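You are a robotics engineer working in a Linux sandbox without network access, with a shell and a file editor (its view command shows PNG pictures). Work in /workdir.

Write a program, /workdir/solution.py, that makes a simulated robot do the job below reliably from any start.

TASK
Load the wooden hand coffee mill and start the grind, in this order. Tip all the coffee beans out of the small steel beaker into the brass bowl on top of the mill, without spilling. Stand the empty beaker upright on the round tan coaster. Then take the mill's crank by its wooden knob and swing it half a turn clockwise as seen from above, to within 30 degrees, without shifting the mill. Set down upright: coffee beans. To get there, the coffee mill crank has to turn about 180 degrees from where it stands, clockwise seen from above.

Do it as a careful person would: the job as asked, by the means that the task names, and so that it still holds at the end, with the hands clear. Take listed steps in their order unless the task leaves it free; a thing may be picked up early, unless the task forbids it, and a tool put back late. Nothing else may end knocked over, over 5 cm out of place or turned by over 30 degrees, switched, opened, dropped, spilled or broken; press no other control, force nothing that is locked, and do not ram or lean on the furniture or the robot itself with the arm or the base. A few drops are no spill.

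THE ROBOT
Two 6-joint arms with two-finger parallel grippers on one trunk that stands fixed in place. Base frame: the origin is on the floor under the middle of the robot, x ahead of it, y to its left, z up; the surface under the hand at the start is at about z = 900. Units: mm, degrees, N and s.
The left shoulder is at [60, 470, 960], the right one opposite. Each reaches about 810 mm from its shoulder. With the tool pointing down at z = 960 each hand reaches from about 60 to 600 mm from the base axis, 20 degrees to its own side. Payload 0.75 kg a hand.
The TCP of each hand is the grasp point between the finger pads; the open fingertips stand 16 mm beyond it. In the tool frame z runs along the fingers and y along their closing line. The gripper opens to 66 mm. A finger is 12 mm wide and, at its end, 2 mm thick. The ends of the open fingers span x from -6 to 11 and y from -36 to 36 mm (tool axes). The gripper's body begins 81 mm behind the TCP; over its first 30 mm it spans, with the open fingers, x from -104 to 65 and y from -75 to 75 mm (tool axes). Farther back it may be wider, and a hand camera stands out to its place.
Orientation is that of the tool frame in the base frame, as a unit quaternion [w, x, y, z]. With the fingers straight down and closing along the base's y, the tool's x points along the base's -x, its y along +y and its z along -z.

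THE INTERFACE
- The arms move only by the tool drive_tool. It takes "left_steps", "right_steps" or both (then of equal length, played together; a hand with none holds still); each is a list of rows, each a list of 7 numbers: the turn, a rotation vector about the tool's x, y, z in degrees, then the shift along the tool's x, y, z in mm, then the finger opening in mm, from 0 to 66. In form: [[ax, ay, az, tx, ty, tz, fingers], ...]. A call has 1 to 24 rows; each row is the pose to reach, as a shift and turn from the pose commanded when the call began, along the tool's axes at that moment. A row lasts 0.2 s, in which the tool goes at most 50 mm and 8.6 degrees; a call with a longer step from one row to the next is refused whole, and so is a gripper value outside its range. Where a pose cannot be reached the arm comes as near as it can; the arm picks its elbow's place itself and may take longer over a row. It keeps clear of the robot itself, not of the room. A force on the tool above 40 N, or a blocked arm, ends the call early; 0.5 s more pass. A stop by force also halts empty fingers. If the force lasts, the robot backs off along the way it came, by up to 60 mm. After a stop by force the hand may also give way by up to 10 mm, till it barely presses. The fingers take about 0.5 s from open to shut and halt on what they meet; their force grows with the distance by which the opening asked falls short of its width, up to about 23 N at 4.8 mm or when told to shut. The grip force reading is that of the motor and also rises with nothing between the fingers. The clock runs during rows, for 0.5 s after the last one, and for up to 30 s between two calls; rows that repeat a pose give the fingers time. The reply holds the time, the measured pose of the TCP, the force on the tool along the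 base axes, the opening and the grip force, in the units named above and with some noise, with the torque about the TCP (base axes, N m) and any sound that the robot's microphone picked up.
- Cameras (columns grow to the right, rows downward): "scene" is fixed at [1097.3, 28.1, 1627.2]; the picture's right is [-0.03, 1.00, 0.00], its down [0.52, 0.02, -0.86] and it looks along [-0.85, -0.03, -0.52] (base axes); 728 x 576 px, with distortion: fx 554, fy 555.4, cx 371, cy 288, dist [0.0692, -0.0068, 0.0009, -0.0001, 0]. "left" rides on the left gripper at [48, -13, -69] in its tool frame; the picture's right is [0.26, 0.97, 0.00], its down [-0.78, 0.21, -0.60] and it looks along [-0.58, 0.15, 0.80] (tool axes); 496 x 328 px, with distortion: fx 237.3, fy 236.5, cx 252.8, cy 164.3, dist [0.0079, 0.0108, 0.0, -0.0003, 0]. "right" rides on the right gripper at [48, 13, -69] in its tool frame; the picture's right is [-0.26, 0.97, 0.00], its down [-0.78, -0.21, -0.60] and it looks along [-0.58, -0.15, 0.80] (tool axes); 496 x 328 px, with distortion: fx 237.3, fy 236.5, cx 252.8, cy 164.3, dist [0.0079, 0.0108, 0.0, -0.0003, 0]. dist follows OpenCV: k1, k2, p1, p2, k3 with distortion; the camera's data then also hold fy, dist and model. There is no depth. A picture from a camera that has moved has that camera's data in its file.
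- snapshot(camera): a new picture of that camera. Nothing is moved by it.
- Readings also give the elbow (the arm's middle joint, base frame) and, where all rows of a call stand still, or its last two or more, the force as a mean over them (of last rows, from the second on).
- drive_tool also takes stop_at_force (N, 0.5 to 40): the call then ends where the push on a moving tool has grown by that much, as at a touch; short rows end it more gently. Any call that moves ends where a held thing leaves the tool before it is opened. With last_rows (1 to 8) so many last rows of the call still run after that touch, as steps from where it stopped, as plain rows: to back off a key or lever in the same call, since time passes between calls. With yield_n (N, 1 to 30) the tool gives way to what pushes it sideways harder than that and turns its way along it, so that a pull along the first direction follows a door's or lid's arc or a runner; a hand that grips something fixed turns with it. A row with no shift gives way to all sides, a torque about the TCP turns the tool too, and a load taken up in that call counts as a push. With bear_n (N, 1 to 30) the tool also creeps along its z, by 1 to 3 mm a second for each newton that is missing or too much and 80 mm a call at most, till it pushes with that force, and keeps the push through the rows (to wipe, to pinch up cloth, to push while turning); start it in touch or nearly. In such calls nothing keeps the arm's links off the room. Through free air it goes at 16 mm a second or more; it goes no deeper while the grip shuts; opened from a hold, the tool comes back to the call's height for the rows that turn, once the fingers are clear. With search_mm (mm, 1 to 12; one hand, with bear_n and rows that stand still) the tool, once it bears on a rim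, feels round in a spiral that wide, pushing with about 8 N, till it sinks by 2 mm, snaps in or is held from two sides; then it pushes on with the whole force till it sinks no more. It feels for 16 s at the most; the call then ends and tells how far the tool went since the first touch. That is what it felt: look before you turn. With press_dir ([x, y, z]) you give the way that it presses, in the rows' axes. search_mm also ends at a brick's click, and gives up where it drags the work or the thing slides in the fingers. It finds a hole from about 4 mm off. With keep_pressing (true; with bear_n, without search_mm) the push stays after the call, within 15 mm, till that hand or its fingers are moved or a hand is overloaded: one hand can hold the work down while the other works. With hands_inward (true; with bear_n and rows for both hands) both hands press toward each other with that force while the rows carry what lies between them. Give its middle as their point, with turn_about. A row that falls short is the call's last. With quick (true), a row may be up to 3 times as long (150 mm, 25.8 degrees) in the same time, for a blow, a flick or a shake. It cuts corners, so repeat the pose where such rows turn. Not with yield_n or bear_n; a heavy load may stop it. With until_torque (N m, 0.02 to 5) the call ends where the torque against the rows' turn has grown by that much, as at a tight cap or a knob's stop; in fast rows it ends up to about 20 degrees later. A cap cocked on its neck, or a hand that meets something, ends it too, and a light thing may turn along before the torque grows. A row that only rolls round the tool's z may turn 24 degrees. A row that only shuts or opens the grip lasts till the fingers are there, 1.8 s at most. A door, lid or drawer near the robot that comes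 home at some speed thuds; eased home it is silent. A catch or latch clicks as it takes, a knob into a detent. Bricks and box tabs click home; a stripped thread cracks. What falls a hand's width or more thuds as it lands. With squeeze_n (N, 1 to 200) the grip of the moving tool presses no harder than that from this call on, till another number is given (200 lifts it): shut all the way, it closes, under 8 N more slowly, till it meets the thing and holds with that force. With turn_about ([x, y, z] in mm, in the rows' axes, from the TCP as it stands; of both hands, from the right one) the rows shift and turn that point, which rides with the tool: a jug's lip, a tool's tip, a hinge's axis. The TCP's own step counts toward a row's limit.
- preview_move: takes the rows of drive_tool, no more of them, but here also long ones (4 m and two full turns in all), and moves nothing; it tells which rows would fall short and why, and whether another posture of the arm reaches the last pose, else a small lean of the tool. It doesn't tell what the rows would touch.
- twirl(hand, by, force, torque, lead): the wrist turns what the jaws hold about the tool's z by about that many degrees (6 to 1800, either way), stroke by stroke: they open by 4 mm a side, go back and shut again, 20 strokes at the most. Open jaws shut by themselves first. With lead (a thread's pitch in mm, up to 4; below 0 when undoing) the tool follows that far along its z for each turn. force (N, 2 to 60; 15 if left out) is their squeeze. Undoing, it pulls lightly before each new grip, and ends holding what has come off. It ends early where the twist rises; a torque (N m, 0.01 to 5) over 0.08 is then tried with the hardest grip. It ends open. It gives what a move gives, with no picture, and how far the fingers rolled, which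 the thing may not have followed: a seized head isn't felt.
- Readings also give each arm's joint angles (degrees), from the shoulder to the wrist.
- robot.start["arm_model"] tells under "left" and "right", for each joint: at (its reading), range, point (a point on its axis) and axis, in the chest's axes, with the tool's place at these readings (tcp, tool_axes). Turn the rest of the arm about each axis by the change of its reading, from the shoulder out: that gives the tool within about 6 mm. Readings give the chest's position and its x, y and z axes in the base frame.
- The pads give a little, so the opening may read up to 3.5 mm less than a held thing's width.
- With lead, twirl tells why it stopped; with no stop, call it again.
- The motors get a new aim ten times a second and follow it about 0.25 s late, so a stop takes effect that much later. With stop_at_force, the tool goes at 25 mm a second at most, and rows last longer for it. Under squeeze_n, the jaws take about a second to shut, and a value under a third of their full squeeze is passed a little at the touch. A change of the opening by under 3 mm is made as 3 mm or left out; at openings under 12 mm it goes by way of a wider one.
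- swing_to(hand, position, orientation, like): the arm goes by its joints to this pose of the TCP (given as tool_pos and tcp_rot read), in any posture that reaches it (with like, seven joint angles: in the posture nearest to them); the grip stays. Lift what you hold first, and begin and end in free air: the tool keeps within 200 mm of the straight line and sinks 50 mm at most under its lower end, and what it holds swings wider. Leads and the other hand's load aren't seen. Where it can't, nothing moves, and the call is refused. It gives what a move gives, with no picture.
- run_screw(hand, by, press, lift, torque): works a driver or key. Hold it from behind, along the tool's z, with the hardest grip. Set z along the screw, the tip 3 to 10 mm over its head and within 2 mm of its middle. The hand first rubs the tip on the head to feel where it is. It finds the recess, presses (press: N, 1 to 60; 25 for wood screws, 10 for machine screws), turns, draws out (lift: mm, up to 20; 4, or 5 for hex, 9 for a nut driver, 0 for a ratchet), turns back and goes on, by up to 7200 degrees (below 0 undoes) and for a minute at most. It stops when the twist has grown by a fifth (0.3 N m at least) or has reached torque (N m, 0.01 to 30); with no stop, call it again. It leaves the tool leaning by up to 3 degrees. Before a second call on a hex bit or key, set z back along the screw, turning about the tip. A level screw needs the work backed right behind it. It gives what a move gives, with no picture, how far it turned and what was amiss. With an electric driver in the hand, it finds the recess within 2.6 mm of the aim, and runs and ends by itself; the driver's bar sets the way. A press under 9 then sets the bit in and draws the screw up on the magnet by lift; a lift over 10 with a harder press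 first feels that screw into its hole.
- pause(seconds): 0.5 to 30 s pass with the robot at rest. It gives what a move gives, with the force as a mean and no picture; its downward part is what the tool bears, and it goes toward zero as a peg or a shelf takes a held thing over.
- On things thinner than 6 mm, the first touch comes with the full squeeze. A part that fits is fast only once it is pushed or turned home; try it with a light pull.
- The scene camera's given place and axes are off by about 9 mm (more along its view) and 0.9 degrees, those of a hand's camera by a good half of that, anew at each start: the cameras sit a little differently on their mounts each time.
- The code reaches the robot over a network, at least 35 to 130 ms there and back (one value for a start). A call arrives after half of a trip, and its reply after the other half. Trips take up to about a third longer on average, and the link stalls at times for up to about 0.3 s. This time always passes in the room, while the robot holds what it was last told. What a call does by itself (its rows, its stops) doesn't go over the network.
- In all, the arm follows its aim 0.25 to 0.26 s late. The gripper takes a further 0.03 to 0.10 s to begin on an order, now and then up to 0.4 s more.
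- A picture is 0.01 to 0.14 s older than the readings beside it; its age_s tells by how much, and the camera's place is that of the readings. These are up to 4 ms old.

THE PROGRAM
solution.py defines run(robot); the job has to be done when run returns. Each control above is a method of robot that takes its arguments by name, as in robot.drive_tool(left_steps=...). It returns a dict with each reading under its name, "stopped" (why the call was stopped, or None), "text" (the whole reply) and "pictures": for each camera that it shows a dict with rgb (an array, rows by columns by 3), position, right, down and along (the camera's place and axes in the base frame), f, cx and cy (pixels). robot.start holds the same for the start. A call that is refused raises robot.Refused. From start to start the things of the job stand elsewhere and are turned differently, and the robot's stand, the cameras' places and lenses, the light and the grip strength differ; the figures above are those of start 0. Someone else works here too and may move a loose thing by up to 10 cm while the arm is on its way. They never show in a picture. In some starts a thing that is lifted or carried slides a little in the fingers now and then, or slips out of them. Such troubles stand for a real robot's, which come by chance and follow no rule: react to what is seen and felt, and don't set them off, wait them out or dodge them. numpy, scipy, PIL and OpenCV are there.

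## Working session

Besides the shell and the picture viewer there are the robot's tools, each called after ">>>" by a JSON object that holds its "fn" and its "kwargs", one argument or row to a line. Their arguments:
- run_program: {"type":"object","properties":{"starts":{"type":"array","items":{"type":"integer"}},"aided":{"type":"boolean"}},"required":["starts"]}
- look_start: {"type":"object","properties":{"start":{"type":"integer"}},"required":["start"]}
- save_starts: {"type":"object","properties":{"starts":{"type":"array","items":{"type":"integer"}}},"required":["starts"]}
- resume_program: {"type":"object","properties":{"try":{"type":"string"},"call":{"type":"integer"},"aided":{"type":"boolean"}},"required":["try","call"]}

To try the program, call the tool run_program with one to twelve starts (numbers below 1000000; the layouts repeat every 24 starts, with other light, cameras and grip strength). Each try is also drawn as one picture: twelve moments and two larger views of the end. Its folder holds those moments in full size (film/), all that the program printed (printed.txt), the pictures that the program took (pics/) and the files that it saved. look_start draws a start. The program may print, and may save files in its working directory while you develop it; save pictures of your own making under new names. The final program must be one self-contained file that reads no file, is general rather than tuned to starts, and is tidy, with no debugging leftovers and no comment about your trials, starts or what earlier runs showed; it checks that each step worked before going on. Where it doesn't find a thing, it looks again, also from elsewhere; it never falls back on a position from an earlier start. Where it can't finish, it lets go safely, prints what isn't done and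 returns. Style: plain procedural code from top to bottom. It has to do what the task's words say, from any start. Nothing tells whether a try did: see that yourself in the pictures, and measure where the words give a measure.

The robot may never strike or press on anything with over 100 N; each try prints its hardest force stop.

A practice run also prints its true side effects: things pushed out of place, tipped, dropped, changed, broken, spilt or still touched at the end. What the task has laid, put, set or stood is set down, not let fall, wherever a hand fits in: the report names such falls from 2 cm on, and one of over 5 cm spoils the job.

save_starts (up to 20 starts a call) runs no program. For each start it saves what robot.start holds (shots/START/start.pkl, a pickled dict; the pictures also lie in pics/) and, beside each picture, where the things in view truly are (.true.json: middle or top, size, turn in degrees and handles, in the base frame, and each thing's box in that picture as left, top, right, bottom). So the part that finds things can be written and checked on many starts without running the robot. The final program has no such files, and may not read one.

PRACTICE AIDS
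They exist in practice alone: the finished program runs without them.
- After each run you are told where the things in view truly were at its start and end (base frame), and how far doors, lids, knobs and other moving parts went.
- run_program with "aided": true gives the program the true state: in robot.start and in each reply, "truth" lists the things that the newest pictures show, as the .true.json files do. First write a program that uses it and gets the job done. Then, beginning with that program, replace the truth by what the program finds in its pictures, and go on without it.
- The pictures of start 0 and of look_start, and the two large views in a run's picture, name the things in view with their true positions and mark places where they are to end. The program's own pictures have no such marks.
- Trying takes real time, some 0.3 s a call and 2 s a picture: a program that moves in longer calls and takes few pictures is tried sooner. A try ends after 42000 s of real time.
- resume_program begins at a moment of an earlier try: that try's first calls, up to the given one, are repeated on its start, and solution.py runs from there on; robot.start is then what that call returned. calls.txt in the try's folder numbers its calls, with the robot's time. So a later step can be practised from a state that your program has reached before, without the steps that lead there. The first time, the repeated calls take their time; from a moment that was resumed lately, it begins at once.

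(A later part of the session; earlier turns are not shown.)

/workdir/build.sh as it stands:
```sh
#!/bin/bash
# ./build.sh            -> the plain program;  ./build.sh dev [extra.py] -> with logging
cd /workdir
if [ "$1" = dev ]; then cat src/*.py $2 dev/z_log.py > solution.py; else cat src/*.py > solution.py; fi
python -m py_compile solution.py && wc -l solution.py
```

```bash
cd /workdir && ./build.sh && wc -l solution.py && python -c "import ast;ast.parse(open('solution.py').read())" && cat solution.py | head -330
```

```text
1568 solution.py
1568 solution.py
"""Load the hand coffee mill and start the grind.

The beaker, the mill and the coaster are found by fitting their outlines to the pictures. One Kalman
filter holds their places together with the errors of the joints and the cameras, so every picture
also calibrates the robot. Units: mm, degrees, N and s; rotations are 3 x 3 matrices.
"""
from contextlib import suppress
from types import SimpleNamespace

import cv2
import numpy as np
from scipy.spatial.distance import cdist
from scipy.spatial.transform import Rotation

HANDS = ("left", "right")
OTHER = {"left": "right", "right": "left"}
X, Y, Z = np.eye(3)
TABLE = 900.0

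# The arms.
SHOULDER = {"left": np.array([60.0, 470.0, 960.0]), "right": np.array([60.0, -470.0, 960.0])}
UPPER_ARM = np.array([59.55, 0.0, 300.0])
FOREARM, HAND_LENGTH, OPEN = 300.0, 199.7, 66.0
JOINT_SIGN = {"left": np.array([-1, 1, 1, -1, 1, -1]), "right": np.ones(6)}
JOINT_LOW = np.array([-120, -75, 20, -150, -98, -170])
JOINT_HIGH = np.array([120, 66, 164, 150, 120, 170])
FINGER_BALLS = [(4, 2, 11, 6), (3, 5, 0, 9), (2, 9, -15, 13), (0, 14, -33, 18), (0, 19, -55, 24)]
BODY_BALLS = [(8, -54, -98, 25), (8, -18, -98, 25), (8, 18, -98, 25), (8, 54, -98, 25), (48, -12, -77, 17),
              (48, 12, -77, 17), (36, 0, -100, 27), (-79, -8, -113, 26), (-79, 8, -113, 26), (-48, 0, -118, 24),
              (0, 0, -135, 38), (0, 0, -170, 38), (0, 0, -205, 42)]

# The things, each with its origin in the middle of its foot; the crank's is in the middle of its knob.
# A solid is (kind, r0, z0, r1, z1): a square box, or a cone from radius r0 at z0 to r1 at z1, with its sharp ends.
CUP_HEIGHT, CUP_RIM, CUP_FOOT = 85.0, 31.0, 26.0
BOWL_TOP, BOWL_RIM = 160.8, 56.3
CRANK_LENGTH, CRANK_TOP, KNOB_RADIUS, KNOB_MIDDLE, KNOB_TOP = 70.0, 199.5, 12.0, 224.0, 244.0
COASTER_RADIUS, COASTER_HEIGHT = 46.5, 7.0
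SOLIDS = {
    "mill": [("box", 64.7, 0, 64.7, 9.7), ("box", 57.7, 9.7, 57.7, 85.3), ("box", 61.8, 85.3, 61.8, 95.7),
             ("cone", 27.2, 100.8, 50.8, 124.2), ("cone", 50.8, 124.2, 53.8, 158)],
    "crank": [("cone foot", 7.5, -20, KNOB_RADIUS, -18), ("cone", KNOB_RADIUS, -18, KNOB_RADIUS, 17),
              ("cone top", KNOB_RADIUS, 18, 7.5, 20)],
    "cup": [("cone foot", CUP_FOOT, 0, CUP_RIM - 0.2, CUP_HEIGHT - 1)],
    "coaster": [("cone", COASTER_RADIUS, 0, COASTER_RADIUS, COASTER_HEIGHT)],
}
RIMS = {"mill": (BOWL_RIM, BOWL_TOP, 1.65), "cup": (CUP_RIM - 0.8, CUP_HEIGHT - 0.6, 0.8)}

# The filter's state, with each part's standard deviation before the first picture.
PRIOR = {
    "left joints": [1.0, 0.6, 0.7, 2.2, 1.8, 4.0], "right joints": [1.0, 0.6, 0.7, 2.2, 1.8, 4.0],
    "left lens": [0.4] * 3, "right lens": [0.4] * 3, "scene lens": [0.7] * 3 + [10.0] * 3,
    "mill": [30.0, 30.0, 10.0], "bridge": [0.0], "crank": [10.0], "cup": [30.0, 30.0, 1.0], "coaster": [30.0, 30.0],
    "grasp": [2.0] * 6,
}
ENDS = np.cumsum([len(sigma) for sigma in PRIOR.values()])
AT = {name: slice(end - len(PRIOR[name]), end) for name, end in zip(PRIOR, ENDS)}
JOINT_DRIFT = np.array([0.08, 0.08, 0.08, 0.3, 0.3, 0.4])
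JOINT_PLAY = np.array([0.25, 0.04, 0.04, 0.2, 0.1, 0.2])
GOOD_FIT = {"mill": 0.45, "crank": 0.55, "cup": 0.58, "coaster": 0.55}
WORK_AREA = np.array([220.0, -540.0]), np.array([660.0, 440.0])
MIDDLE = {"mill": 130.0, "crank": 0.0, "cup": 55.0, "coaster": 45.0}

# The pour: by the beaker's tilt, how far its lip is from the mill's axis and how high over the bowl's rim.
POUR_TILT = [0, 30, 50, 65, 80, 95, 130]
POUR_RADIUS = [110, 85, 55, 38, 33, 32, 35]
POUR_HEIGHT = [50, 42, 34, 25, 15, 10, 9]
GRIP_HEIGHT, GRIP_WIDTH, KNOB_GRIP, KNOB_SQUEEZE = 47.0, 55.0, 232.0, 2.0


class Stuck(Exception):
    """A step cannot be done."""


class Stopped(Stuck):
    """The robot ended a move early."""


# ---------------------------------------------------------------- geometry

def unit(v):
    return v / np.maximum(np.linalg.norm(v, axis=-1, keepdims=True), 1e-9)


def turn(vector):
    """The rotation matrices of rotation vectors in degrees."""
    vector = np.asarray(vector, float)
    return Rotation.from_rotvec(np.radians(vector).reshape(-1, 3)).as_matrix().reshape(vector.shape + (3,))


def about(axis, angle):
    return turn(np.asarray(angle, float)[..., None] * axis)


def turn_vector(rot):
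    return np.degrees(Rotation.from_matrix(rot.reshape(-1, 3, 3)).as_rotvec()).reshape(rot.shape[:-1])


def inverse(rot):
    return np.swapaxes(rot, -1, -2)


def apply(rot, v):
    return (rot @ np.asarray(v, float)[..., None])[..., 0]


def wrap(angle):
    return (angle + 180) % 360 - 180


def azimuth(v):
    return np.degrees(np.arctan2(v[..., 1], v[..., 0]))


def toward(angle):
    """Level unit vectors at these azimuths."""
    a = np.radians(angle)
    return np.stack([np.cos(a), np.sin(a), 0 * a], -1)


def pointing(heading, pitch, roll=0.0):
    """The tool's rotation with its fingers along a heading, pitched down and rolled."""
    return about(Z, heading) @ about(Y, 90 + np.asarray(pitch)) @ about(Z, roll)


def grid(*axes):
    """All combinations of the given values, as one flat array for each axis."""
    return [a.ravel().astype(float) for a in np.meshgrid(*axes, indexing="ij")]


# ---------------------------------------------------------------- the arms' kinematics

def forward(hand, q):
    """TCP, tool rotation, elbow and wrist for joint angles of shape (..., 6)."""
    q = np.moveaxis(np.asarray(q, float), -1, 0)
    upper = about(Z, q[0]) @ about(Y, q[1])
    fore = upper @ about(Y, q[2] - 90)
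    rot = fore @ about(X, q[3]) @ about(Y, q[4]) @ about(X, q[5]) @ about(Y, 90)
    elbow = SHOULDER[hand] + upper @ UPPER_ARM
    wrist = elbow + fore[..., 0] * FOREARM
    return wrist + rot[..., 2] * HAND_LENGTH, rot, elbow, wrist


def joints_for(hand, pos, rot):
    """Joint angles for tool poses, with the forearm rolled by 90 degrees at most; NaN out of reach."""
    wrist = pos - rot[..., 2] * HAND_LENGTH - SHOULDER[hand]
    span, upper = np.linalg.norm(wrist, axis=-1), np.linalg.norm(UPPER_ARM)
    rise = np.degrees(np.arcsin(wrist[..., 2] / span))
    at_shoulder, at_wrist = (np.degrees(np.arccos(np.clip((a * a + span ** 2 - b * b) / (2 * a * span), -1, 1)))
                             for a, b in ((upper, FOREARM), (FOREARM, upper)))
    waist = azimuth(wrist)
    shoulder = np.degrees(np.arctan2(UPPER_ARM[2], UPPER_ARM[0])) - rise - at_shoulder
    elbow = 90 - rise + at_wrist - shoulder
    local = inverse(about(Z, waist) @ about(Y, shoulder + elbow - 90)) @ rot @ about(Y, -90)
    side = np.where(local[..., 2, 0] > 0, -1, 1)
    bend = side * np.degrees(np.arccos(np.clip(local[..., 0, 0], -1, 1)))
    twist = np.degrees(np.arctan2(side * local[..., 1, 0], -side * local[..., 2, 0] + 1e-7))
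    local = inverse(about(X, twist) @ about(Y, bend)) @ local
    roll = np.degrees(np.arctan2(local[..., 2, 1], local[..., 1, 1]))
    q = np.stack([waist, shoulder, elbow, twist, bend, roll], -1)
    return np.where((span < upper + FOREARM - 4)[..., None], q, np.nan)


def nearest_wrist(q, like):
    """Of the two wrist postures that give the same pose, the one nearer to `like`."""
    flipped = np.concatenate([q[..., :3], wrap(q[..., 3:4] + 180), -q[..., 4:5], wrap(q[..., 5:] + 180)], -1)
    nearer = (np.abs(flipped - like).sum(-1) < np.abs(q - like).sum(-1)) & (np.abs(flipped[..., 3]) < JOINT_HIGH[3])
    return np.where(nearer[..., None], flipped, q)


def joint_path(hand, pos, rot, like=None):
    """Continuous joint angles along tool paths of shape (..., steps); NaN where they leave the joints' range."""
    q = joints_for(hand, pos, rot)
    for k in range(q.shape[-2]):
        like = q[..., k, :] = q[..., k, :] if like is None else nearest_wrist(q[..., k, :], like)
    return np.where(((q >= JOINT_LOW) & (q <= JOINT_HIGH)).all(-1, keepdims=True), q, np.nan)


def read_joints(reply, hand):
    return np.delete(np.array(reply[f"{hand}_joint angles"], float), 2) * JOINT_SIGN[hand]


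def read_pose(reply, hand):
    quaternion = np.roll(np.array(reply[f"{hand}_tcp_rot"], float), -1)
    return np.array(reply[f"{hand}_tool_pos"], float), Rotation.from_quat(quaternion).as_matrix()


def tool_pose(w, hand, x=None):
    """Where the tool truly is: its reading, corrected by the joints' errors."""
    x = w.x if x is None else x
    q = read_joints(w.reply, hand)
    pos, rot = read_pose(w.reply, hand)
    (read_pos, true_pos), (read_rot, true_rot), _, _ = forward(hand, [q, q + x[AT[f"{hand} joints"]]])
    return pos + true_pos - read_pos, true_rot @ read_rot.T @ rot


def true_joints(w, hand):
    return read_joints(w.reply, hand) + w.x[AT[f"{hand} joints"]]


def cup_in_tool(w, x=None):
    """The held beaker's foot and rotation in the tool's frame."""
    error = (w.x if x is None else x)[AT["grasp"]]
    pos, rot = w.grasp
    return turn(error[:3]) @ pos + error[3:], turn(error[:3]) @ rot


def thing_pose(w, name, x=None):
    """A thing's origin and rotation in the base frame."""
    x = w.x if x is None else x
    if name == "cup" and w.holder:
        pos, rot = tool_pose(w, w.holder, x)
        foot, lean = cup_in_tool(w, x)
        return pos + rot @ foot, rot @ lean
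    if name == "cup":
        return x[AT["cup"]] + TABLE * Z, np.eye(3)
    if name == "coaster":
        return np.r_[x[AT["coaster"]], TABLE], np.eye(3)
    foot, rot = np.r_[x[AT["mill"]][:2], TABLE], about(Z, x[AT[name]][-1])
    return foot + (name == "crank") * rot @ [CRANK_LENGTH, 0, KNOB_MIDDLE], rot


# ---------------------------------------------------------------- clearance

def arm_balls(hand, q, width):
    """Centres and radii of balls that cover the gripper and the forearm."""
    fingers = [(x, side * (y + width / 2), z, r) for x, y, z, r in FINGER_BALLS for side in (-1, 1)]
    local = np.array(fingers + BODY_BALLS, float)
    pos, rot, elbow, wrist = forward(hand, q)
    share = np.linspace(0.2, 1, 5)[:, None]
    forearm = wrist[..., None, :] + share * (elbow - wrist)[..., None, :]
    centres = np.concatenate([pos[..., None, :] + local[:, :3] @ inverse(rot), forearm], -2)
    return centres, np.r_[local[:, 3], np.full(5, 36.0)]


def cup_points():
    height, angle = grid(np.linspace(0, CUP_HEIGHT, 5), np.arange(0, 360, 24))
    radius = CUP_FOOT + (CUP_RIM - CUP_FOOT) * height / CUP_HEIGHT
    return toward(angle) * radius[:, None] + height[:, None] * Z


def to_post(points, foot, radius, height):
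    side = np.hypot(points[..., 0] - foot[0], points[..., 1] - foot[1]) - radius
    above = points[..., 2] - foot[2] - height
    return np.hypot(np.maximum(side, 0), np.maximum(above, 0)) + np.minimum(np.maximum(side, above), 0)


def to_rod(points, a, b, radius):
    along = np.clip(((points - a) * (b - a)).sum(-1) / ((b - a) ** 2).sum(-1), 0, 1)
    return np.linalg.norm(points - a - along[..., None] * (b - a), axis=-1) - radius


def to_things(w, points, skip=()):
    """Distance from points to the table, the things on it, and the clutter that may stand beyond them."""
    gaps = [np.full(points.shape[:-1], 300.0)]
    if "table" not in skip:
        gaps.append(points[..., 2] - TABLE)
    if "mill" in w.known:
        foot, rot = thing_pose(w, "mill")
        corner = np.abs((points - foot) @ rot) - [65, 65, 97]
        gaps.append(np.linalg.norm(np.maximum(corner, 0), axis=-1) + np.minimum(corner.max(-1), 0))
        gaps.append(to_post(points, foot, BOWL_RIM + 2, BOWL_TOP + 2))
        gaps.append(to_post(points, foot, 8, CRANK_TOP + 1))
        if "crank" in w.known:
            bridge = foot + 176 * Z
            gaps.append(to_rod(points, bridge, bridge + 48 * toward(w.x[AT["mill"]][2] + w.x[AT["bridge"]][0]), 8))
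            if "crank" not in skip:
                knob = thing_pose(w, "crank")[0]
                gaps.append(to_rod(points, foot + 196 * Z, knob - 28 * Z, 7))
                gaps.append(to_rod(points, knob - 19 * Z, knob + 12 * Z, KNOB_RADIUS + 1))
        else:
            gaps.append(to_post(points, foot, CRANK_LENGTH + KNOB_RADIUS, KNOB_TOP))
    if "cup" in w.known and not w.holder and "cup" not in skip:
        gaps.append(to_post(points, thing_pose(w, "cup")[0], CUP_RIM, CUP_HEIGHT))
    if "unseen" not in skip:
        # Until a thing is found it may be anywhere; beyond the work there may be jugs and taller appliances.
        for name, height in (("mill", KNOB_TOP), ("cup", CUP_HEIGHT)):
            if name not in w.known:
                gaps.append(np.maximum(points[..., 2] - TABLE - height, 230 - points[..., 0]))
        for beyond, height in ((660, 180), (760, 500)):
            gaps.append(np.maximum(points[..., 2] - TABLE - height, beyond - points[..., 0]))
    return np.min(gaps, 0)


def clearance(w, hand, q, skip=()):
    """The least distance of an arm and its load from everything else; negative where q is NaN."""
    valid = ~np.isnan(q).any(-1)
    gap = np.full(valid.shape, -100.0)
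    if not valid.any():
        return gap
    q = q[valid]
    centres, radii = arm_balls(hand, q, GRIP_WIDTH if w.holder == hand else OPEN)
    gaps = [to_things(w, centres, skip) - radii]
    if "other arm" not in skip:
        for posture in [true_joints(w, OTHER[hand]), *w.arms[OTHER[hand]].ahead]:
            others, sizes = arm_balls(OTHER[hand], posture, OPEN)
            apart = cdist(centres.reshape(-1, 3), others) - sizes - 15
            gaps.append(apart.min(1).reshape(centres.shape[:-1]) - radii)
    gaps.append(to_post(centres, SHOULDER[hand], 70, 60)[:, :-5] - radii[:-5])
    if w.holder == hand:
        foot, lean = cup_in_tool(w)
        pos, rot, _, _ = forward(hand, q)
        gaps.append(to_things(w, pos[:, None] + (foot + cup_points() @ lean.T) @ inverse(rot), skip))
    gap[valid] = np.concatenate(gaps, -1).min(-1)
    return gap


# ---------------------------------------------------------------- moving

def friction_lag(hand, q, sense):
    """How far each joint stays above its command, by the way it last moved (sense from -1 to 1)."""
    reach = np.linalg.norm((forward(hand, q)[3] - SHOULDER[hand])[:2])
    rising = np.array([-0.12, -0.33 + 0.0014 * reach, -0.05, -0.3, -0.2, -0.3])
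    falling = np.array([0.12, 0.2 + 0.005 * reach, 0.9, 0.3, 0.6, 0.3])
    return (rising * (1 + sense) + falling * (1 - sense)) / 2


def commanded_pose(w, hand, aim):
    """The pose to ask for so that the joints come to read `aim`."""
    arm = w.arms[hand]
    arm.sense = np.clip(arm.sense + (aim - arm.aim) / 0.12, -1, 1)
    arm.aim = aim
    return forward(hand, aim - friction_lag(hand, aim, arm.sense))[:2]


def check_arrival(w, hand):
    """Raises if the move ended early, which leaves the joints free of friction, or if the beaker is lost."""
    arm, q = w.arms[hand], read_joints(w.reply, hand)
    if abs(q[3] - arm.aim[3]) > 20:
        # With the wrist nearly straight, the robot chooses the forearm's roll itself.
        arm.aim = np.r_[arm.aim[:3], q[3:]]
```

>>> {"fn": "run_program", "kwargs": {
  "starts": [112,113,114,115,116,117,118,119,120,121,122,123]
}}

```text
start 112: the program ran to its end; ended at 333 s after 199 calls; force stops 0; side effects: none; picture: runs/027_start112/film.png
truly, at the start (base frame, mm): coffee bean cup middle [341.0, -185.0, 943.0], turned 50.0 degrees; coffee mill middle [482.0, -18.0, 992.0], turned 88.0 degrees; coaster middle [321.0, 89.0, 903.0], turned 26.0 degrees; coffee mill crank middle [519.0, 22.0, 1113.0], turned to 40.0 degrees (shut 0.0, open 360.0); egg cup middle [330.0, -580.0, 924.0], turned 90.0 degrees; kitchen scale tare button middle [569.0, 395.0, 919.0], slid to -0.0 (shut 0.0, open 2.0); water jug middle [581.0, -342.0, 975.0], turned -100.0 degrees; wooden spoon middle [560.0, -590.0, 908.0], turned -87.0 degrees; kitchen scale middle [655.0, 450.0, 909.0], turned -90.0 degrees
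truly, at the end (base frame, mm): coffee bean cup middle [321.0, 92.0, 950.0], turned 146.0 degrees; coffee mill middle [482.0, -18.0, 992.0], turned 88.0 degrees; coaster middle [321.0, 89.0, 904.0], turned 26.0 degrees; coffee mill crank middle [448.0, -61.0, 1114.0], turned to 215.8 degrees (shut 0.0, open 360.0); egg cup middle [330.0, -580.0, 924.0], turned 90.0 degrees; kitchen scale tare button middle [569.0, 395.0, 919.0], slid to -0.0 (shut 0.0, open 2.0); water jug middle [581.0, -342.0, 975.0], turned -100.0 degrees; wooden spoon middle [560.0, -590.0, 908.0], turned -87.0 degrees; kitchen scale middle [655.0, 450.0, 909.0], turned -90.0 degrees
truly, parts that move: coffee mill crank turns from 0 (shut) to 360 (open) degrees: 40 at the start, 40 to 215.8 on the way, 215.8 at the end; kitchen scale tare button slides from 0 (shut) to 2 (open) mm: -0 at the start, -0 to -0 on the way, -0 at the end; soda maker button slides from 0 (shut) to 12 (open) mm: -0 at the start, -0 to -0 on the way, -0 at the end
Done: the beans are in the mill, the beaker stands on the coaster and the crank is turned.

start 113: the program ran to its end; ended at 306 s after 183 calls; force stops 0; side effects: none; picture: runs/027_start113/film.png
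truly, at the start (base frame, mm): coffee bean cup middle [317.0, -283.0, 943.0], turned -55.0 degrees; coffee mill middle [458.0, -82.0, 992.0], turned 66.0 degrees; coaster middle [498.0, 102.0, 903.0], turned -86.0 degrees; coffee mill crank middle [507.0, -58.0, 1113.0], turned to 40.0 degrees (shut 0.0, open 360.0); egg cup middle [330.0, -616.0, 924.0], turned 90.0 degrees; water jug middle [581.0, -392.0, 975.0], turned -100.0 degrees; kitchen scale tare button middle [569.0, 345.0, 919.0], slid to -0.0 (shut 0.0, open 2.0); wooden spoon middle [560.0, -640.0, 908.0], turned -87.0 degrees; kitchen scale middle [655.0, 400.0, 909.0], turned -90.0 degrees
truly, at the end (base frame, mm): coffee bean cup middle [498.0, 102.0, 950.0], turned 3.0 degrees; coffee mill middle [458.0, -82.0, 992.0], turned 66.0 degrees; coaster middle [498.0, 102.0, 904.0], turned -86.0 degrees; coffee mill crank middle [412.0, -111.0, 1114.0], turned to 214.6 degrees (shut 0.0, open 360.0); egg cup middle [330.0, -616.0, 924.0], turned 90.0 degrees; water jug middle [581.0, -392.0, 975.0], turned -100.0 degrees; wooden spoon middle [560.0, -640.0, 908.0], turned -87.0 degrees; kitchen scale middle [655.0, 400.0, 909.0], turned -90.0 degrees
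truly, parts that move: coffee mill crank turns from 0 (shut) to 360 (open) degrees: 40 at the start, 40 to 214.6 on the way, 214.6 at the end; kitchen scale tare button slides from 0 (shut) to 2 (open) mm: -0 at the start, -0 to -0 on the way, -0 at the end; soda maker button slides from 0 (shut) to 12 (open) mm: -0 at the start, -0 to -0 on the way, -0 at the end
Done: the beans are in the mill, the beaker stands on the coaster and the crank is turned.

start 114: the program ran to its end; ended at 381 s after 239 calls; force stops 0; side effects: none; picture: runs/027_start114/film.png
truly, at the start (base frame, mm): coffee bean cup middle [317.0, -223.0, 943.0], turned -103.0 degrees; coffee mill middle [498.0, 33.0, 992.0], turned 87.0 degrees; coaster middle [416.0, 217.0, 903.0], turned 170.0 degrees; coffee mill crank middle [535.0, 73.0, 1113.0], turned to 40.0 degrees (shut 0.0, open 360.0); egg cup middle [330.0, -493.0, 924.0], turned 90.0 degrees; kitchen scale tare button middle [569.0, 395.0, 919.0], slid to -0.0 (shut 0.0, open 2.0); water jug middle [581.0, -342.0, 975.0], turned -100.0 degrees; wooden spoon middle [560.0, -590.0, 908.0], turned -87.0 degrees; kitchen scale middle [655.0, 450.0, 909.0], turned -90.0 degrees
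truly, at the end (base frame, mm): coffee bean cup middle [417.0, 218.0, 950.0], turned -46.0 degrees; coffee mill middle [498.0, 33.0, 992.0], turned 87.0 degrees; coaster middle [416.0, 217.0, 904.0], turned 170.0 degrees; coffee mill crank middle [461.0, -7.0, 1113.0], turned to 220.1 degrees (shut 0.0, open 360.0); egg cup middle [330.0, -493.0, 924.0], turned 90.0 degrees; water jug middle [581.0, -342.0, 975.0], turned -100.0 degrees; kitchen scale tare button middle [569.0, 395.0, 919.0], slid to -0.0 (shut 0.0, open 2.0); wooden spoon middle [560.0, -590.0, 908.0], turned -87.0 degrees; kitchen scale middle [655.0, 450.0, 909.0], turned -90.0 degrees
truly, parts that move: coffee mill crank turns from 0 (shut) to 360 (open) degrees: 40 at the start, 40 to 220.1 on the way, 220.1 at the end; kitchen scale tare button slides from 0 (shut) to 2 (open) mm: -0 at the start, -0 to -0 on the way, -0 at the end; soda maker button slides from 0 (shut) to 12 (open) mm: -0 at the start, -0 to -0 on the way, -0 at the end
Done: the beans are in the mill, the beaker stands on the coaster and the crank is turned.

start 115: the program ran to its end; ended at 295 s after 183 calls; force stops 0; side effects: none; picture: runs/027_start115/film.png
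truly, at the start (base frame, mm): coffee bean cup middle [369.0, -223.0, 943.0], turned -54.0 degrees; coffee mill middle [498.0, 112.0, 992.0], turned 81.0 degrees; coaster middle [331.0, 205.0, 903.0], turned -19.0 degrees; coffee mill crank middle [539.0, 148.0, 1113.0], turned to 40.0 degrees (shut 0.0, open 360.0); egg cup middle [330.0, -499.0, 924.0], turned 90.0 degrees; water jug middle [581.0, -342.0, 975.0], turned -100.0 degrees; kitchen scale tare button middle [569.0, 395.0, 919.0], slid to -0.0 (shut 0.0, open 2.0); wooden spoon middle [560.0, -590.0, 908.0], turned -87.0 degrees; kitchen scale middle [655.0, 450.0, 909.0], turned -90.0 degrees
truly, at the end (base frame, mm): coffee bean cup middle [332.0, 204.0, 950.0], turned 48.0 degrees; coffee mill middle [498.0, 112.0, 992.0], turned 81.0 degrees; coaster middle [331.0, 205.0, 904.0], turned -19.0 degrees; coffee mill crank middle [456.0, 77.0, 1114.0], turned to 221.2 degrees (shut 0.0, open 360.0); egg cup middle [330.0, -499.0, 924.0], turned 90.0 degrees; kitchen scale tare button middle [569.0, 395.0, 919.0], slid to -0.0 (shut 0.0, open 2.0); water jug middle [581.0, -342.0, 975.0], turned -100.0 degrees; wooden spoon middle [560.0, -590.0, 908.0], turned -87.0 degrees; kitchen scale middle [655.0, 450.0, 909.0], turned -90.0 degrees
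truly, parts that move: coffee mill crank turns from 0 (shut) to 360 (open) degrees: 40 at the start, 40 to 221.2 on the way, 221.2 at the end; kitchen scale tare button slides from 0 (shut) to 2 (open) mm: -0 at the start, -0 to -0 on the way, -0 at the end; soda maker button slides from 0 (shut) to 12 (open) mm: -0 at the start, -0 to -0 on the way, -0 at the end
Done: the beans are in the mill, the beaker stands on the coaster and the crank is turned.

start 116: the program ran to its end; ended at 424 s after 261 calls; force stops 0; side effects: none; picture: runs/027_start116/film.png
truly, at the start (base frame, mm): coffee bean cup middle [490.0, -185.0, 943.0], turned -32.0 degrees; coffee mill middle [555.0, -50.0, 992.0], turned 90.0 degrees; coaster middle [420.0, 74.0, 903.0], turned -178.0 degrees; coffee mill crank middle [590.0, -8.0, 1113.0], turned to 40.0 degrees (shut 0.0, open 360.0); egg cup middle [415.0, -600.0, 924.0], turned 90.0 degrees; water jug middle [631.0, -492.0, 975.0], turned -100.0 degrees
truly, at the end (base frame, mm): coffee bean cup middle [423.0, 73.0, 950.0], turned -9.0 degrees; coffee mill middle [555.0, -50.0, 992.0], turned 90.0 degrees; coaster middle [420.0, 74.0, 904.0], turned -178.0 degrees; coffee mill crank middle [520.0, -92.0, 1114.0], turned to 219.5 degrees (shut 0.0, open 360.0); egg cup middle [415.0, -600.0, 924.0], turned 90.0 degrees; water jug middle [631.0, -492.0, 975.0], turned -100.0 degrees
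truly, parts that move: coffee mill crank turns from 0 (shut) to 360 (open) degrees: 40 at the start, 39.9 to 219.5 on the way, 219.5 at the end; kitchen scale tare button slides from 0 (shut) to 2 (open) mm: -0 at the start, -0 to -0 on the way, -0 at the end; soda maker button slides from 0 (shut) to 12 (open) mm: -0 at the start, -0 to -0 on the way, -0 at the end
Trouble while trying to stand the beaker on the coaster: the coaster cannot be made out.
Done: the beans are in the mill, the beaker stands on the coaster and the crank is turned.

start 117: the program ran to its end; ended at 236 s after 145 calls; force stops 0; side effects: none; picture: runs/027_start117/film.png
truly, at the start (base frame, mm): coffee bean cup middle [423.0, -270.0, 943.0], turned 96.0 degrees; coffee mill middle [469.0, -118.0, 992.0], turned 105.0 degrees; coaster middle [507.0, 72.0, 903.0], turned 134.0 degrees; coffee mill crank middle [492.0, -69.0, 1113.0], turned to 40.0 degrees (shut 0.0, open 360.0); egg cup middle [330.0, -696.0, 924.0], turned 90.0 degrees; water jug middle [581.0, -442.0, 975.0], turned -100.0 degrees; kitchen scale tare button middle [569.0, 295.0, 919.0], slid to -0.0 (shut 0.0, open 2.0); wooden spoon middle [560.0, -690.0, 908.0], turned -87.0 degrees; kitchen scale middle [655.0, 350.0, 909.0], turned -90.0 degrees
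truly, at the end (base frame, mm): coffee bean cup middle [508.0, 74.0, 950.0], turned 44.0 degrees; coffee mill middle [469.0, -118.0, 992.0], turned 105.0 degrees; coaster middle [507.0, 72.0, 904.0], turned 134.0 degrees; coffee mill crank middle [448.0, -168.0, 1114.0], turned to 217.4 degrees (shut 0.0, open 360.0); egg cup middle [330.0, -696.0, 924.0], turned 90.0 degrees; water jug middle [581.0, -442.0, 975.0], turned -100.0 degrees; kitchen scale tare button middle [569.0, 295.0, 919.0], slid to -0.0 (shut 0.0, open 2.0); wooden spoon middle [560.0, -690.0, 908.0], turned -87.0 degrees; kitchen scale middle [655.0, 350.0, 909.0], turned -90.0 degrees
truly, parts that move: coffee mill crank turns from 0 (shut) to 360 (open) degrees: 40 at the start, 40 to 217.4 on the way, 217.4 at the end; kitchen scale tare button slides from 0 (shut) to 2 (open) mm: -0 at the start, -0 to -0 on the way, -0 at the end; soda maker button slides from 0 (shut) to 12 (open) mm: -0 at the start, -0 to -0 on the way, -0 at the end
Done: the beans are in the mill, the beaker stands on the coaster and the crank is turned.

start 118: the program ran to its end; ended at 301 s after 185 calls; force stops 0; side effects: none; picture: runs/027_start118/film.png
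truly, at the start (base frame, mm): coffee bean cup middle [284.0, -250.0, 943.0], turned 128.0 degrees; coffee mill middle [458.0, -71.0, 992.0], turned 119.0 degrees; coaster middle [321.0, 108.0, 903.0], turned 80.0 degrees; coffee mill crank middle [469.0, -18.0, 1113.0], turned to 40.0 degrees (shut 0.0, open 360.0); egg cup middle [330.0, -650.0, 924.0], turned 90.0 degrees; water jug middle [581.0, -392.0, 975.0], turned -100.0 degrees; kitchen scale tare button middle [569.0, 345.0, 919.0], slid to -0.0 (shut 0.0, open 2.0); wooden spoon middle [560.0, -640.0, 908.0], turned -87.0 degrees; kitchen scale middle [655.0, 400.0, 909.0], turned -90.0 degrees
truly, at the end (base frame, mm): coffee bean cup middle [322.0, 111.0, 950.0], turned -123.0 degrees; coffee mill middle [458.0, -71.0, 992.0], turned 119.0 degrees; coaster middle [321.0, 108.0, 904.0], turned 80.0 degrees; coffee mill crank middle [448.0, -124.0, 1114.0], turned to 219.5 degrees (shut 0.0, open 360.0); egg cup middle [330.0, -650.0, 924.0], turned 90.0 degrees; water jug middle [581.0, -392.0, 975.0], turned -100.0 degrees; kitchen scale tare button middle [569.0, 345.0, 919.0], slid to -0.0 (shut 0.0, open 2.0); wooden spoon middle [560.0, -640.0, 908.0], turned -87.0 degrees; kitchen scale middle [655.0, 400.0, 909.0], turned -90.0 degrees
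truly, parts that move: coffee mill crank turns from 0 (shut) to 360 (open) degrees: 40 at the start, 40 to 219.5 on the way, 219.5 at the end; kitchen scale tare button slides from 0 (shut) to 2 (open) mm: -0 at the start, -0 to -0 on the way, -0 at the end; soda maker button slides from 0 (shut) to 12 (open) mm: -0 at the start, -0 to -0 on the way, -0 at the end
Done: the beans are in the mill, the beaker stands on the coaster and the crank is turned.

start 119: the program ran to its end; ended at 351 s after 216 calls; force stops 0; side effects: none; picture: runs/027_start119/film.png
truly, at the start (base frame, mm): coffee bean cup middle [312.0, -156.0, 943.0], turned 86.0 degrees; coffee mill middle [476.0, -47.0, 992.0], turned 72.0 degrees; coaster middle [425.0, 206.0, 903.0], turned 33.0 degrees; coffee mill crank middle [522.0, -18.0, 1113.0], turned to 40.0 degrees (shut 0.0, open 360.0); egg cup middle [278.0, -500.0, 924.0], turned 90.0 degrees; water jug middle [581.0, -392.0, 975.0], turned -100.0 degrees; kitchen scale tare button middle [569.0, 345.0, 919.0], slid to -0.0 (shut 0.0, open 2.0); wooden spoon middle [560.0, -640.0, 908.0], turned -87.0 degrees; kitchen scale middle [655.0, 400.0, 909.0], turned -90.0 degrees
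truly, at the end (base frame, mm): coffee bean cup middle [426.0, 207.0, 950.0], turned 133.0 degrees; coffee mill middle [476.0, -47.0, 992.0], turned 72.0 degrees; coaster middle [425.0, 206.0, 904.0], turned 33.0 degrees; coffee mill crank middle [432.0, -80.0, 1114.0], turned to 215.0 degrees (shut 0.0, open 360.0); egg cup middle [278.0, -500.0, 924.0], turned 90.0 degrees; water jug middle [581.0, -392.0, 975.0], turned -100.0 degrees; kitchen scale tare button middle [569.0, 345.0, 919.0], slid to -0.0 (shut 0.0, open 2.0); wooden spoon middle [560.0, -640.0, 908.0], turned -87.0 degrees; kitchen scale middle [655.0, 400.0, 909.0], turned -90.0 degrees
truly, parts that move: coffee mill crank turns from 0 (shut) to 360 (open) degrees: 40 at the start, 40 to 215 on the way, 215 at the end; kitchen scale tare button slides from 0 (shut) to 2 (open) mm: -0 at the start, -0 to -0 on the way, -0 at the end; soda maker button slides from 0 (shut) to 12 (open) mm: -0 at the start, -0 to -0 on the way, -0 at the end
Done: the beans are in the mill, the beaker stands on the coaster and the crank is turned.

start 120: the program ran to its end; ended at 274 s after 165 calls; force stops 0; side effects: none; picture: runs/027_start120/film.png
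truly, at the start (base frame, mm): coffee bean cup middle [333.0, -164.0, 943.0], turned 158.0 degrees; coffee mill middle [470.0, -63.0, 992.0], turned 90.0 degrees; coaster middle [398.0, 158.0, 903.0], turned -1.0 degrees; coffee mill crank middle [505.0, -21.0, 1113.0], turned to 40.0 degrees (shut 0.0, open 360.0); egg cup middle [330.0, -613.0, 924.0], turned 90.0 degrees; water jug middle [581.0, -392.0, 975.0], turned -100.0 degrees; kitchen scale tare button middle [569.0, 345.0, 919.0], slid to -0.0 (shut 0.0, open 2.0); wooden spoon middle [560.0, -640.0, 908.0], turned -87.0 degrees; kitchen scale middle [655.0, 400.0, 909.0], turned -90.0 degrees
truly, at the end (base frame, mm): coffee bean cup middle [395.0, 161.0, 950.0], turned -132.0 degrees; coffee mill middle [470.0, -63.0, 992.0], turned 90.0 degrees; coaster middle [398.0, 158.0, 904.0], turned -1.0 degrees; coffee mill crank middle [438.0, -107.0, 1114.0], turned to 215.9 degrees (shut 0.0, open 360.0); egg cup middle [330.0, -613.0, 924.0], turned 90.0 degrees; water jug middle [581.0, -392.0, 975.0], turned -100.0 degrees; kitchen scale tare button middle [569.0, 345.0, 919.0], slid to -0.0 (shut 0.0, open 2.0); wooden spoon middle [560.0, -640.0, 908.0], turned -87.0 degrees; kitchen scale middle [655.0, 400.0, 909.0], turned -90.0 degrees
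truly, parts that move: coffee mill crank turns from 0 (shut) to 360 (open) degrees: 40 at the start, 40 to 215.9 on the way, 215.9 at the end; kitchen scale tare button slides from 0 (shut) to 2 (open) mm: -0 at the start, -0 to -0 on the way, -0 at the end; soda maker button slides from 0 (shut) to 12 (open) mm: -0 at the start, -0 to -0 on the way, -0 at the end
Done: the beans are in the mill, the beaker stands on the coaster and the crank is turned.

start 121: the program ran to its end; ended at 387 s after 236 calls; force stops 0; side effects: none; picture: runs/027_start121/film.png
truly, at the start (base frame, mm): coffee bean cup middle [522.0, -192.0, 943.0], turned 81.0 degrees; coffee mill middle [480.0, -33.0, 992.0], turned 119.0 degrees; coaster middle [332.0, 288.0, 903.0], turned 89.0 degrees; coffee mill crank middle [490.0, 21.0, 1113.0], turned to 40.0 degrees (shut 0.0, open 360.0); egg cup middle [358.0, -550.0, 924.0], turned 90.0 degrees; water jug middle [581.0, -442.0, 975.0], turned -100.0 degrees; kitchen scale tare button middle [569.0, 295.0, 919.0], slid to -0.0 (shut 0.0, open 2.0); wooden spoon middle [560.0, -690.0, 908.0], turned -87.0 degrees; kitchen scale middle [655.0, 350.0, 909.0], turned -90.0 degrees
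truly, at the end (base frame, mm): coffee bean cup middle [335.0, 289.0, 950.0], turned 60.0 degrees; coffee mill middle [480.0, -33.0, 992.0], turned 119.0 degrees; coaster middle [332.0, 288.0, 904.0], turned 89.0 degrees; coffee mill crank middle [473.0, -87.0, 1114.0], turned to 217.2 degrees (shut 0.0, open 360.0); egg cup middle [358.0, -550.0, 924.0], turned 90.0 degrees; water jug middle [581.0, -442.0, 975.0], turned -100.0 degrees; kitchen scale tare button middle [569.0, 295.0, 919.0], slid to -0.0 (shut 0.0, open 2.0); wooden spoon middle [560.0, -690.0, 908.0], turned -87.0 degrees; kitchen scale middle [655.0, 350.0, 909.0], turned -90.0 degrees
truly, parts that move: coffee mill crank turns from 0 (shut) to 360 (open) degrees: 40 at the start, 40 to 217.2 on the way, 217.2 at the end; kitchen scale tare button slides from 0 (shut) to 2 (open) mm: -0 at the start, -0 to -0 on the way, -0 at the end; soda maker button slides from 0 (shut) to 12 (open) mm: -0 at the start, -0 to -0 on the way, -0 at the end
Done: the beans are in the mill, the beaker stands on the coaster and the crank is turned.

start 122: the program ran to its end; ended at 371 s after 326 calls; force stops 0; side effects: bean cup tipped; picture: runs/027_start122/film.png
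truly, at the start (base frame, mm): coffee bean cup middle [400.0, -291.0, 943.0], turned 157.0 degrees; coffee mill middle [466.0, -110.0, 992.0], turned 63.0 degrees; coaster middle [418.0, 123.0, 903.0], turned 155.0 degrees; coffee mill crank middle [516.0, -89.0, 1113.0], turned to 40.0 degrees (shut 0.0, open 360.0); egg cup middle [330.0, -596.0, 924.0], turned 90.0 degrees; water jug middle [581.0, -392.0, 975.0], turned -100.0 degrees; kitchen scale tare button middle [569.0, 345.0, 919.0], slid to -0.0 (shut 0.0, open 2.0); wooden spoon middle [560.0, -640.0, 908.0], turned -87.0 degrees; kitchen scale middle [655.0, 400.0, 909.0], turned -90.0 degrees
truly, at the end (base frame, mm): coffee bean cup middle [396.0, -287.0, 929.0], turned -122.0 degrees; coffee mill middle [466.0, -110.0, 992.0], turned 63.0 degrees; coaster middle [418.0, 123.0, 903.0], turned 155.0 degrees; coffee mill crank middle [516.0, -89.0, 1113.0], turned to 40.0 degrees (shut 0.0, open 360.0); egg cup middle [330.0, -596.0, 924.0], turned 90.0 degrees; water jug middle [581.0, -392.0, 975.0], turned -100.0 degrees; kitchen scale tare button middle [569.0, 345.0, 919.0], slid to -0.0 (shut 0.0, open 2.0); wooden spoon middle [560.0, -640.0, 908.0], turned -87.0 degrees; kitchen scale middle [655.0, 400.0, 909.0], turned -90.0 degrees
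truly, parts that move: coffee mill crank turns from 0 (shut) to 360 (open) degrees: 40 at the start, 40 to 40 on the way, 40 at the end; kitchen scale tare button slides from 0 (shut) to 2 (open) mm: -0 at the start, -0 to -0 on the way, -0 at the end
Trouble while trying to tip the beans into the mill: stopped in row 1 (right hand): the held thing left the tool; the commanded pose is now the measured one.
Trouble while trying to tip the beans into the mill: the cup is nowhere to be seen.
Trouble while trying to tip the beans into the mill: the cup is nowhere to be seen.
Trouble while trying to tip the beans into the mill: the cup is nowhere to be seen.
Trouble while trying to tip the beans into the mill: the cup is nowhere to be seen.
Trouble while trying to tip the beans into the mill: the cup is nowhere to be seen.
Trouble while trying to tip the beans into the mill: the cup is nowhere to be seen.
Trouble while trying to tip the beans into the mill: the cup is nowhere to be seen.
Not done: tip the beans into the mill; stand the beaker on the coaster; swing the crank half a turn; check that the beaker is still in place.

start 123: the program ran to its end; ended at 545 s after 391 calls; force stops 0; side effects: none; picture: runs/027_start123/film.png
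truly, at the start (base frame, mm): coffee bean cup middle [375.0, -201.0, 943.0], turned -18.0 degrees; coffee mill middle [495.0, -28.0, 992.0], turned 71.0 degrees; coaster middle [306.0, 115.0, 903.0], turned -41.0 degrees; coffee mill crank middle [542.0, 0.0, 1113.0], turned to 40.0 degrees (shut 0.0, open 360.0); egg cup middle [389.0, -600.0, 924.0], turned 90.0 degrees; water jug middle [581.0, -492.0, 975.0], turned -100.0 degrees
truly, at the end (base frame, mm): coffee bean cup middle [306.0, 115.0, 950.0], turned 105.0 degrees; coffee mill middle [495.0, -28.0, 992.0], turned 70.0 degrees; coaster middle [306.0, 115.0, 904.0], turned -41.0 degrees; coffee mill crank middle [450.0, -59.0, 1113.0], turned to 215.6 degrees (shut 0.0, open 360.0); egg cup middle [389.0, -600.0, 924.0], turned 90.0 degrees; water jug middle [581.0, -492.0, 975.0], turned -100.0 degrees; kitchen scale tare button middle [569.0, 245.0, 919.0], slid to -0.0 (shut 0.0, open 2.0)
truly, parts that move: coffee mill crank turns from 0 (shut) to 360 (open) degrees: 40 at the start, 40 to 215.6 on the way, 215.6 at the end; kitchen scale tare button slides from 0 (shut) to 2 (open) mm: -0 at the start, -0 to -0 on the way, -0 at the end; soda maker button slides from 0 (shut) to 12 (open) mm: -0 at the start, -0 to -0 on the way, -0 at the end
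Trouble while trying to tip the beans into the mill: stopped (right hand): the held thing left the tool; the commanded pose is now the measured one.
Trouble while trying to stand the beaker on the coaster: the coaster cannot be made out.
Done: the beans are in the mill, the beaker stands on the coaster and the crank is turned.
```

View /workdir/runs/027_start122/film.png

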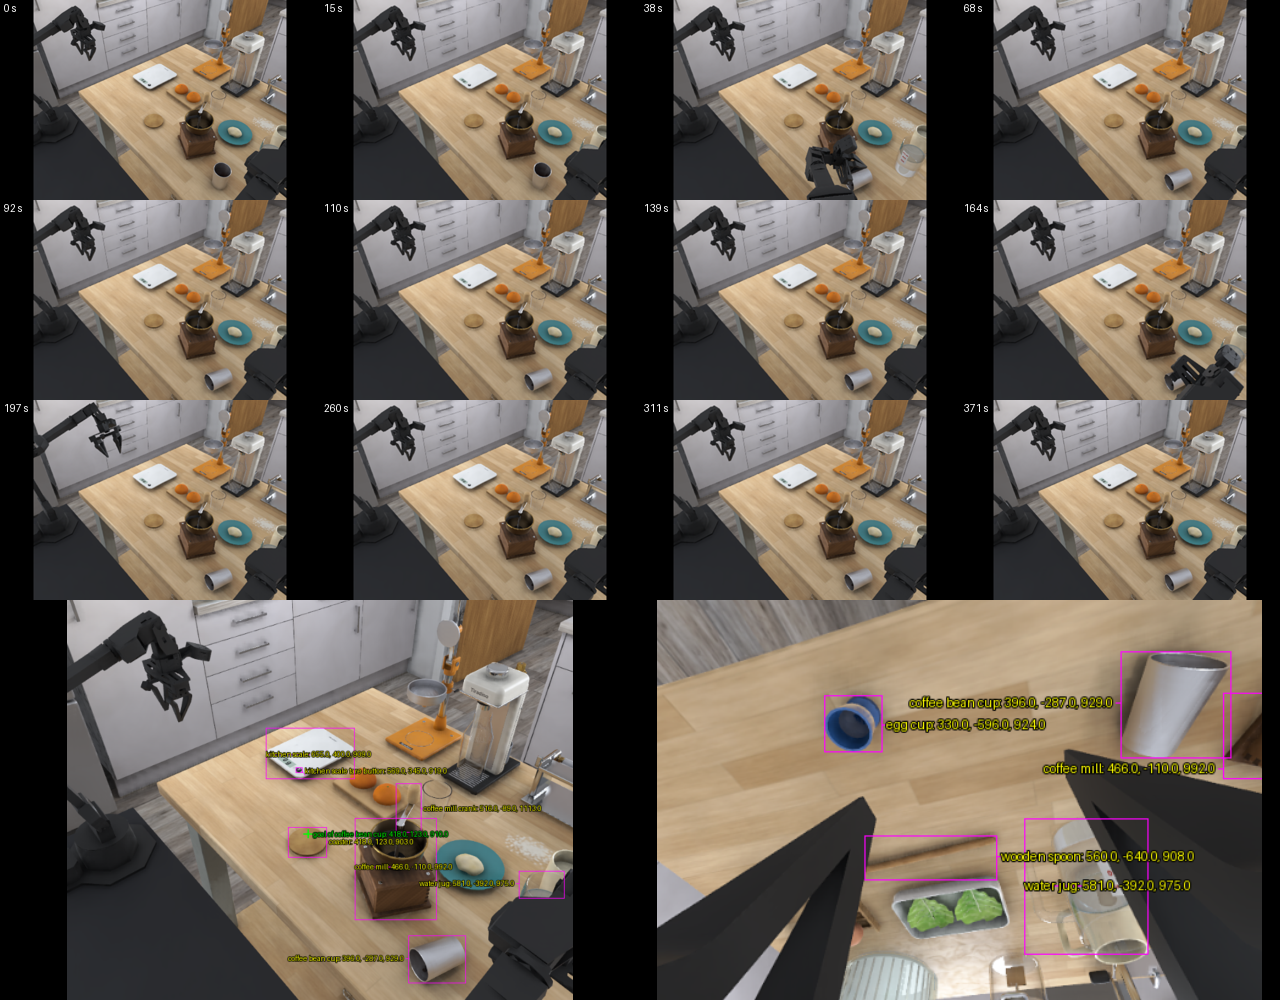

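```bash
cd /workdir && head -120 runs/027_start122/calls.txt | cut -c1-200; ls runs/027_start122/pics | head -80
```

```text
1 1.4 s pause
2 1.5 s snapshot
3 5.7 s pause
4 5.7 s snapshot
5 7.5 s pause
6 7.5 s snapshot
7 10.1 s swing_to
8 11.2 s pause
9 11.3 s snapshot
10 15.1 s swing_to
11 16.5 s swing_to
12 17.7 s pause
13 17.7 s snapshot
14 20.8 s swing_to
15 22.8 s swing_to
16 23.9 s swing_to
17 25.1 s pause
18 25.1 s snapshot
19 26.8 s drive_tool
20 27.9 s pause
21 27.9 s snapshot
22 30.2 s drive_tool
23 31.8 s drive_tool
24 33.1 s drive_tool
25 34.9 s drive_tool
26 36.0 s pause
27 36.1 s snapshot
28 37.6 s drive_tool
29 38.3 s swing_to
30 40.1 s drive_tool
31 41.1 s swing_to
32 43.3 s swing_to
33 44.4 s pause
34 44.5 s snapshot
35 46.4 s swing_to
36 47.5 s pause
37 47.6 s snapshot
38 49.1 s swing_to
39 51.0 s swing_to
40 52.2 s pause
41 52.2 s snapshot
42 54.2 s swing_to
43 55.7 s swing_to
44 56.9 s pause
45 56.9 s snapshot
46 58.5 s swing_to
47 60.0 s swing_to
48 61.2 s pause
49 61.2 s snapshot
50 62.8 s swing_to
51 64.7 s swing_to
52 65.9 s pause
53 65.9 s snapshot
54 67.9 s swing_to
55 69.3 s swing_to
56 70.5 s pause
57 70.5 s snapshot
58 72.0 s swing_to
59 73.9 s swing_to
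60 75.0 s pause
61 75.0 s snapshot
62 76.9 s swing_to
63 78.2 s swing_to
64 79.4 s pause
65 79.4 s snapshot
66 80.8 s swing_to
67 82.6 s swing_to
68 83.7 s pause
69 83.8 s snapshot
70 85.5 s swing_to
71 87.4 s swing_to
72 88.5 s pause
73 88.6 s snapshot
74 90.5 s swing_to
75 91.7 s pause
76 91.7 s snapshot
77 93.7 s swing_to
78 94.8 s pause
79 94.8 s snapshot
80 96.4 s swing_to
81 98.3 s swing_to
82 99.4 s pause
83 99.5 s snapshot
84 101.3 s swing_to
85 102.8 s swing_to
86 104.0 s pause
87 104.1 s snapshot
88 105.6 s swing_to
89 107.1 s swing_to
90 108.2 s pause
91 108.3 s snapshot
92 109.8 s swing_to
93 111.7 s swing_to
94 112.9 s pause
95 112.9 s snapshot
96 114.8 s swing_to
97 116.3 s swing_to
98 117.5 s pause
99 117.6 s snapshot
100 119.1 s swing_to
101 120.9 s swing_to
102 122.1 s pause
103 122.1 s snapshot
104 123.9 s swing_to
105 125.3 s swing_to
106 126.4 s pause
107 126.5 s snapshot
108 127.9 s swing_to
109 129.6 s swing_to
110 130.7 s pause
111 130.8 s snapshot
112 132.5 s swing_to
113 134.3 s swing_to
114 135.5 s pause
115 135.5 s snapshot
116 137.4 s swing_to
117 138.5 s pause
118 138.6 s snapshot
119 140.4 s swing_to
120 141.6 s pause
000_left.json
000_left.png
000_right.json
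000_right.png
000_scene.json
000_scene.png
002_scene.json
002_scene.png
004_scene.json
004_scene.png
006_scene.json
006_scene.png
009_left.json
009_left.png
014_right.json
014_right.png
020_right.json
020_right.png
024_right.json
024_right.png
031_right.json
031_right.png
040_scene.json
040_scene.png
043_right.json
043_right.png
048_right.json
048_right.png
053_left.json
053_left.png
057_left.json
057_left.png
062_left.json
062_left.png
067_right.json
067_right.png
072_right.json
072_right.png
077_left.json
077_left.png
081_left.json
081_left.png
086_left.json
086_left.png
090_scene.json
090_scene.png
093_right.json
093_right.png
098_right.json
098_right.png
103_left.json
103_left.png
107_left.json
107_left.png
112_left.json
112_left.png
117_right.json
117_right.png
121_right.json
121_right.png
126_left.json
126_left.png
131_left.json
131_left.png
135_left.json
135_left.png
139_scene.json
139_scene.png
142_right.json
142_right.png
147_right.json
147_right.png
151_left.json
151_left.png
156_left.json
156_left.png
160_left.json
160_left.png
165_right.json
165_right.png
```

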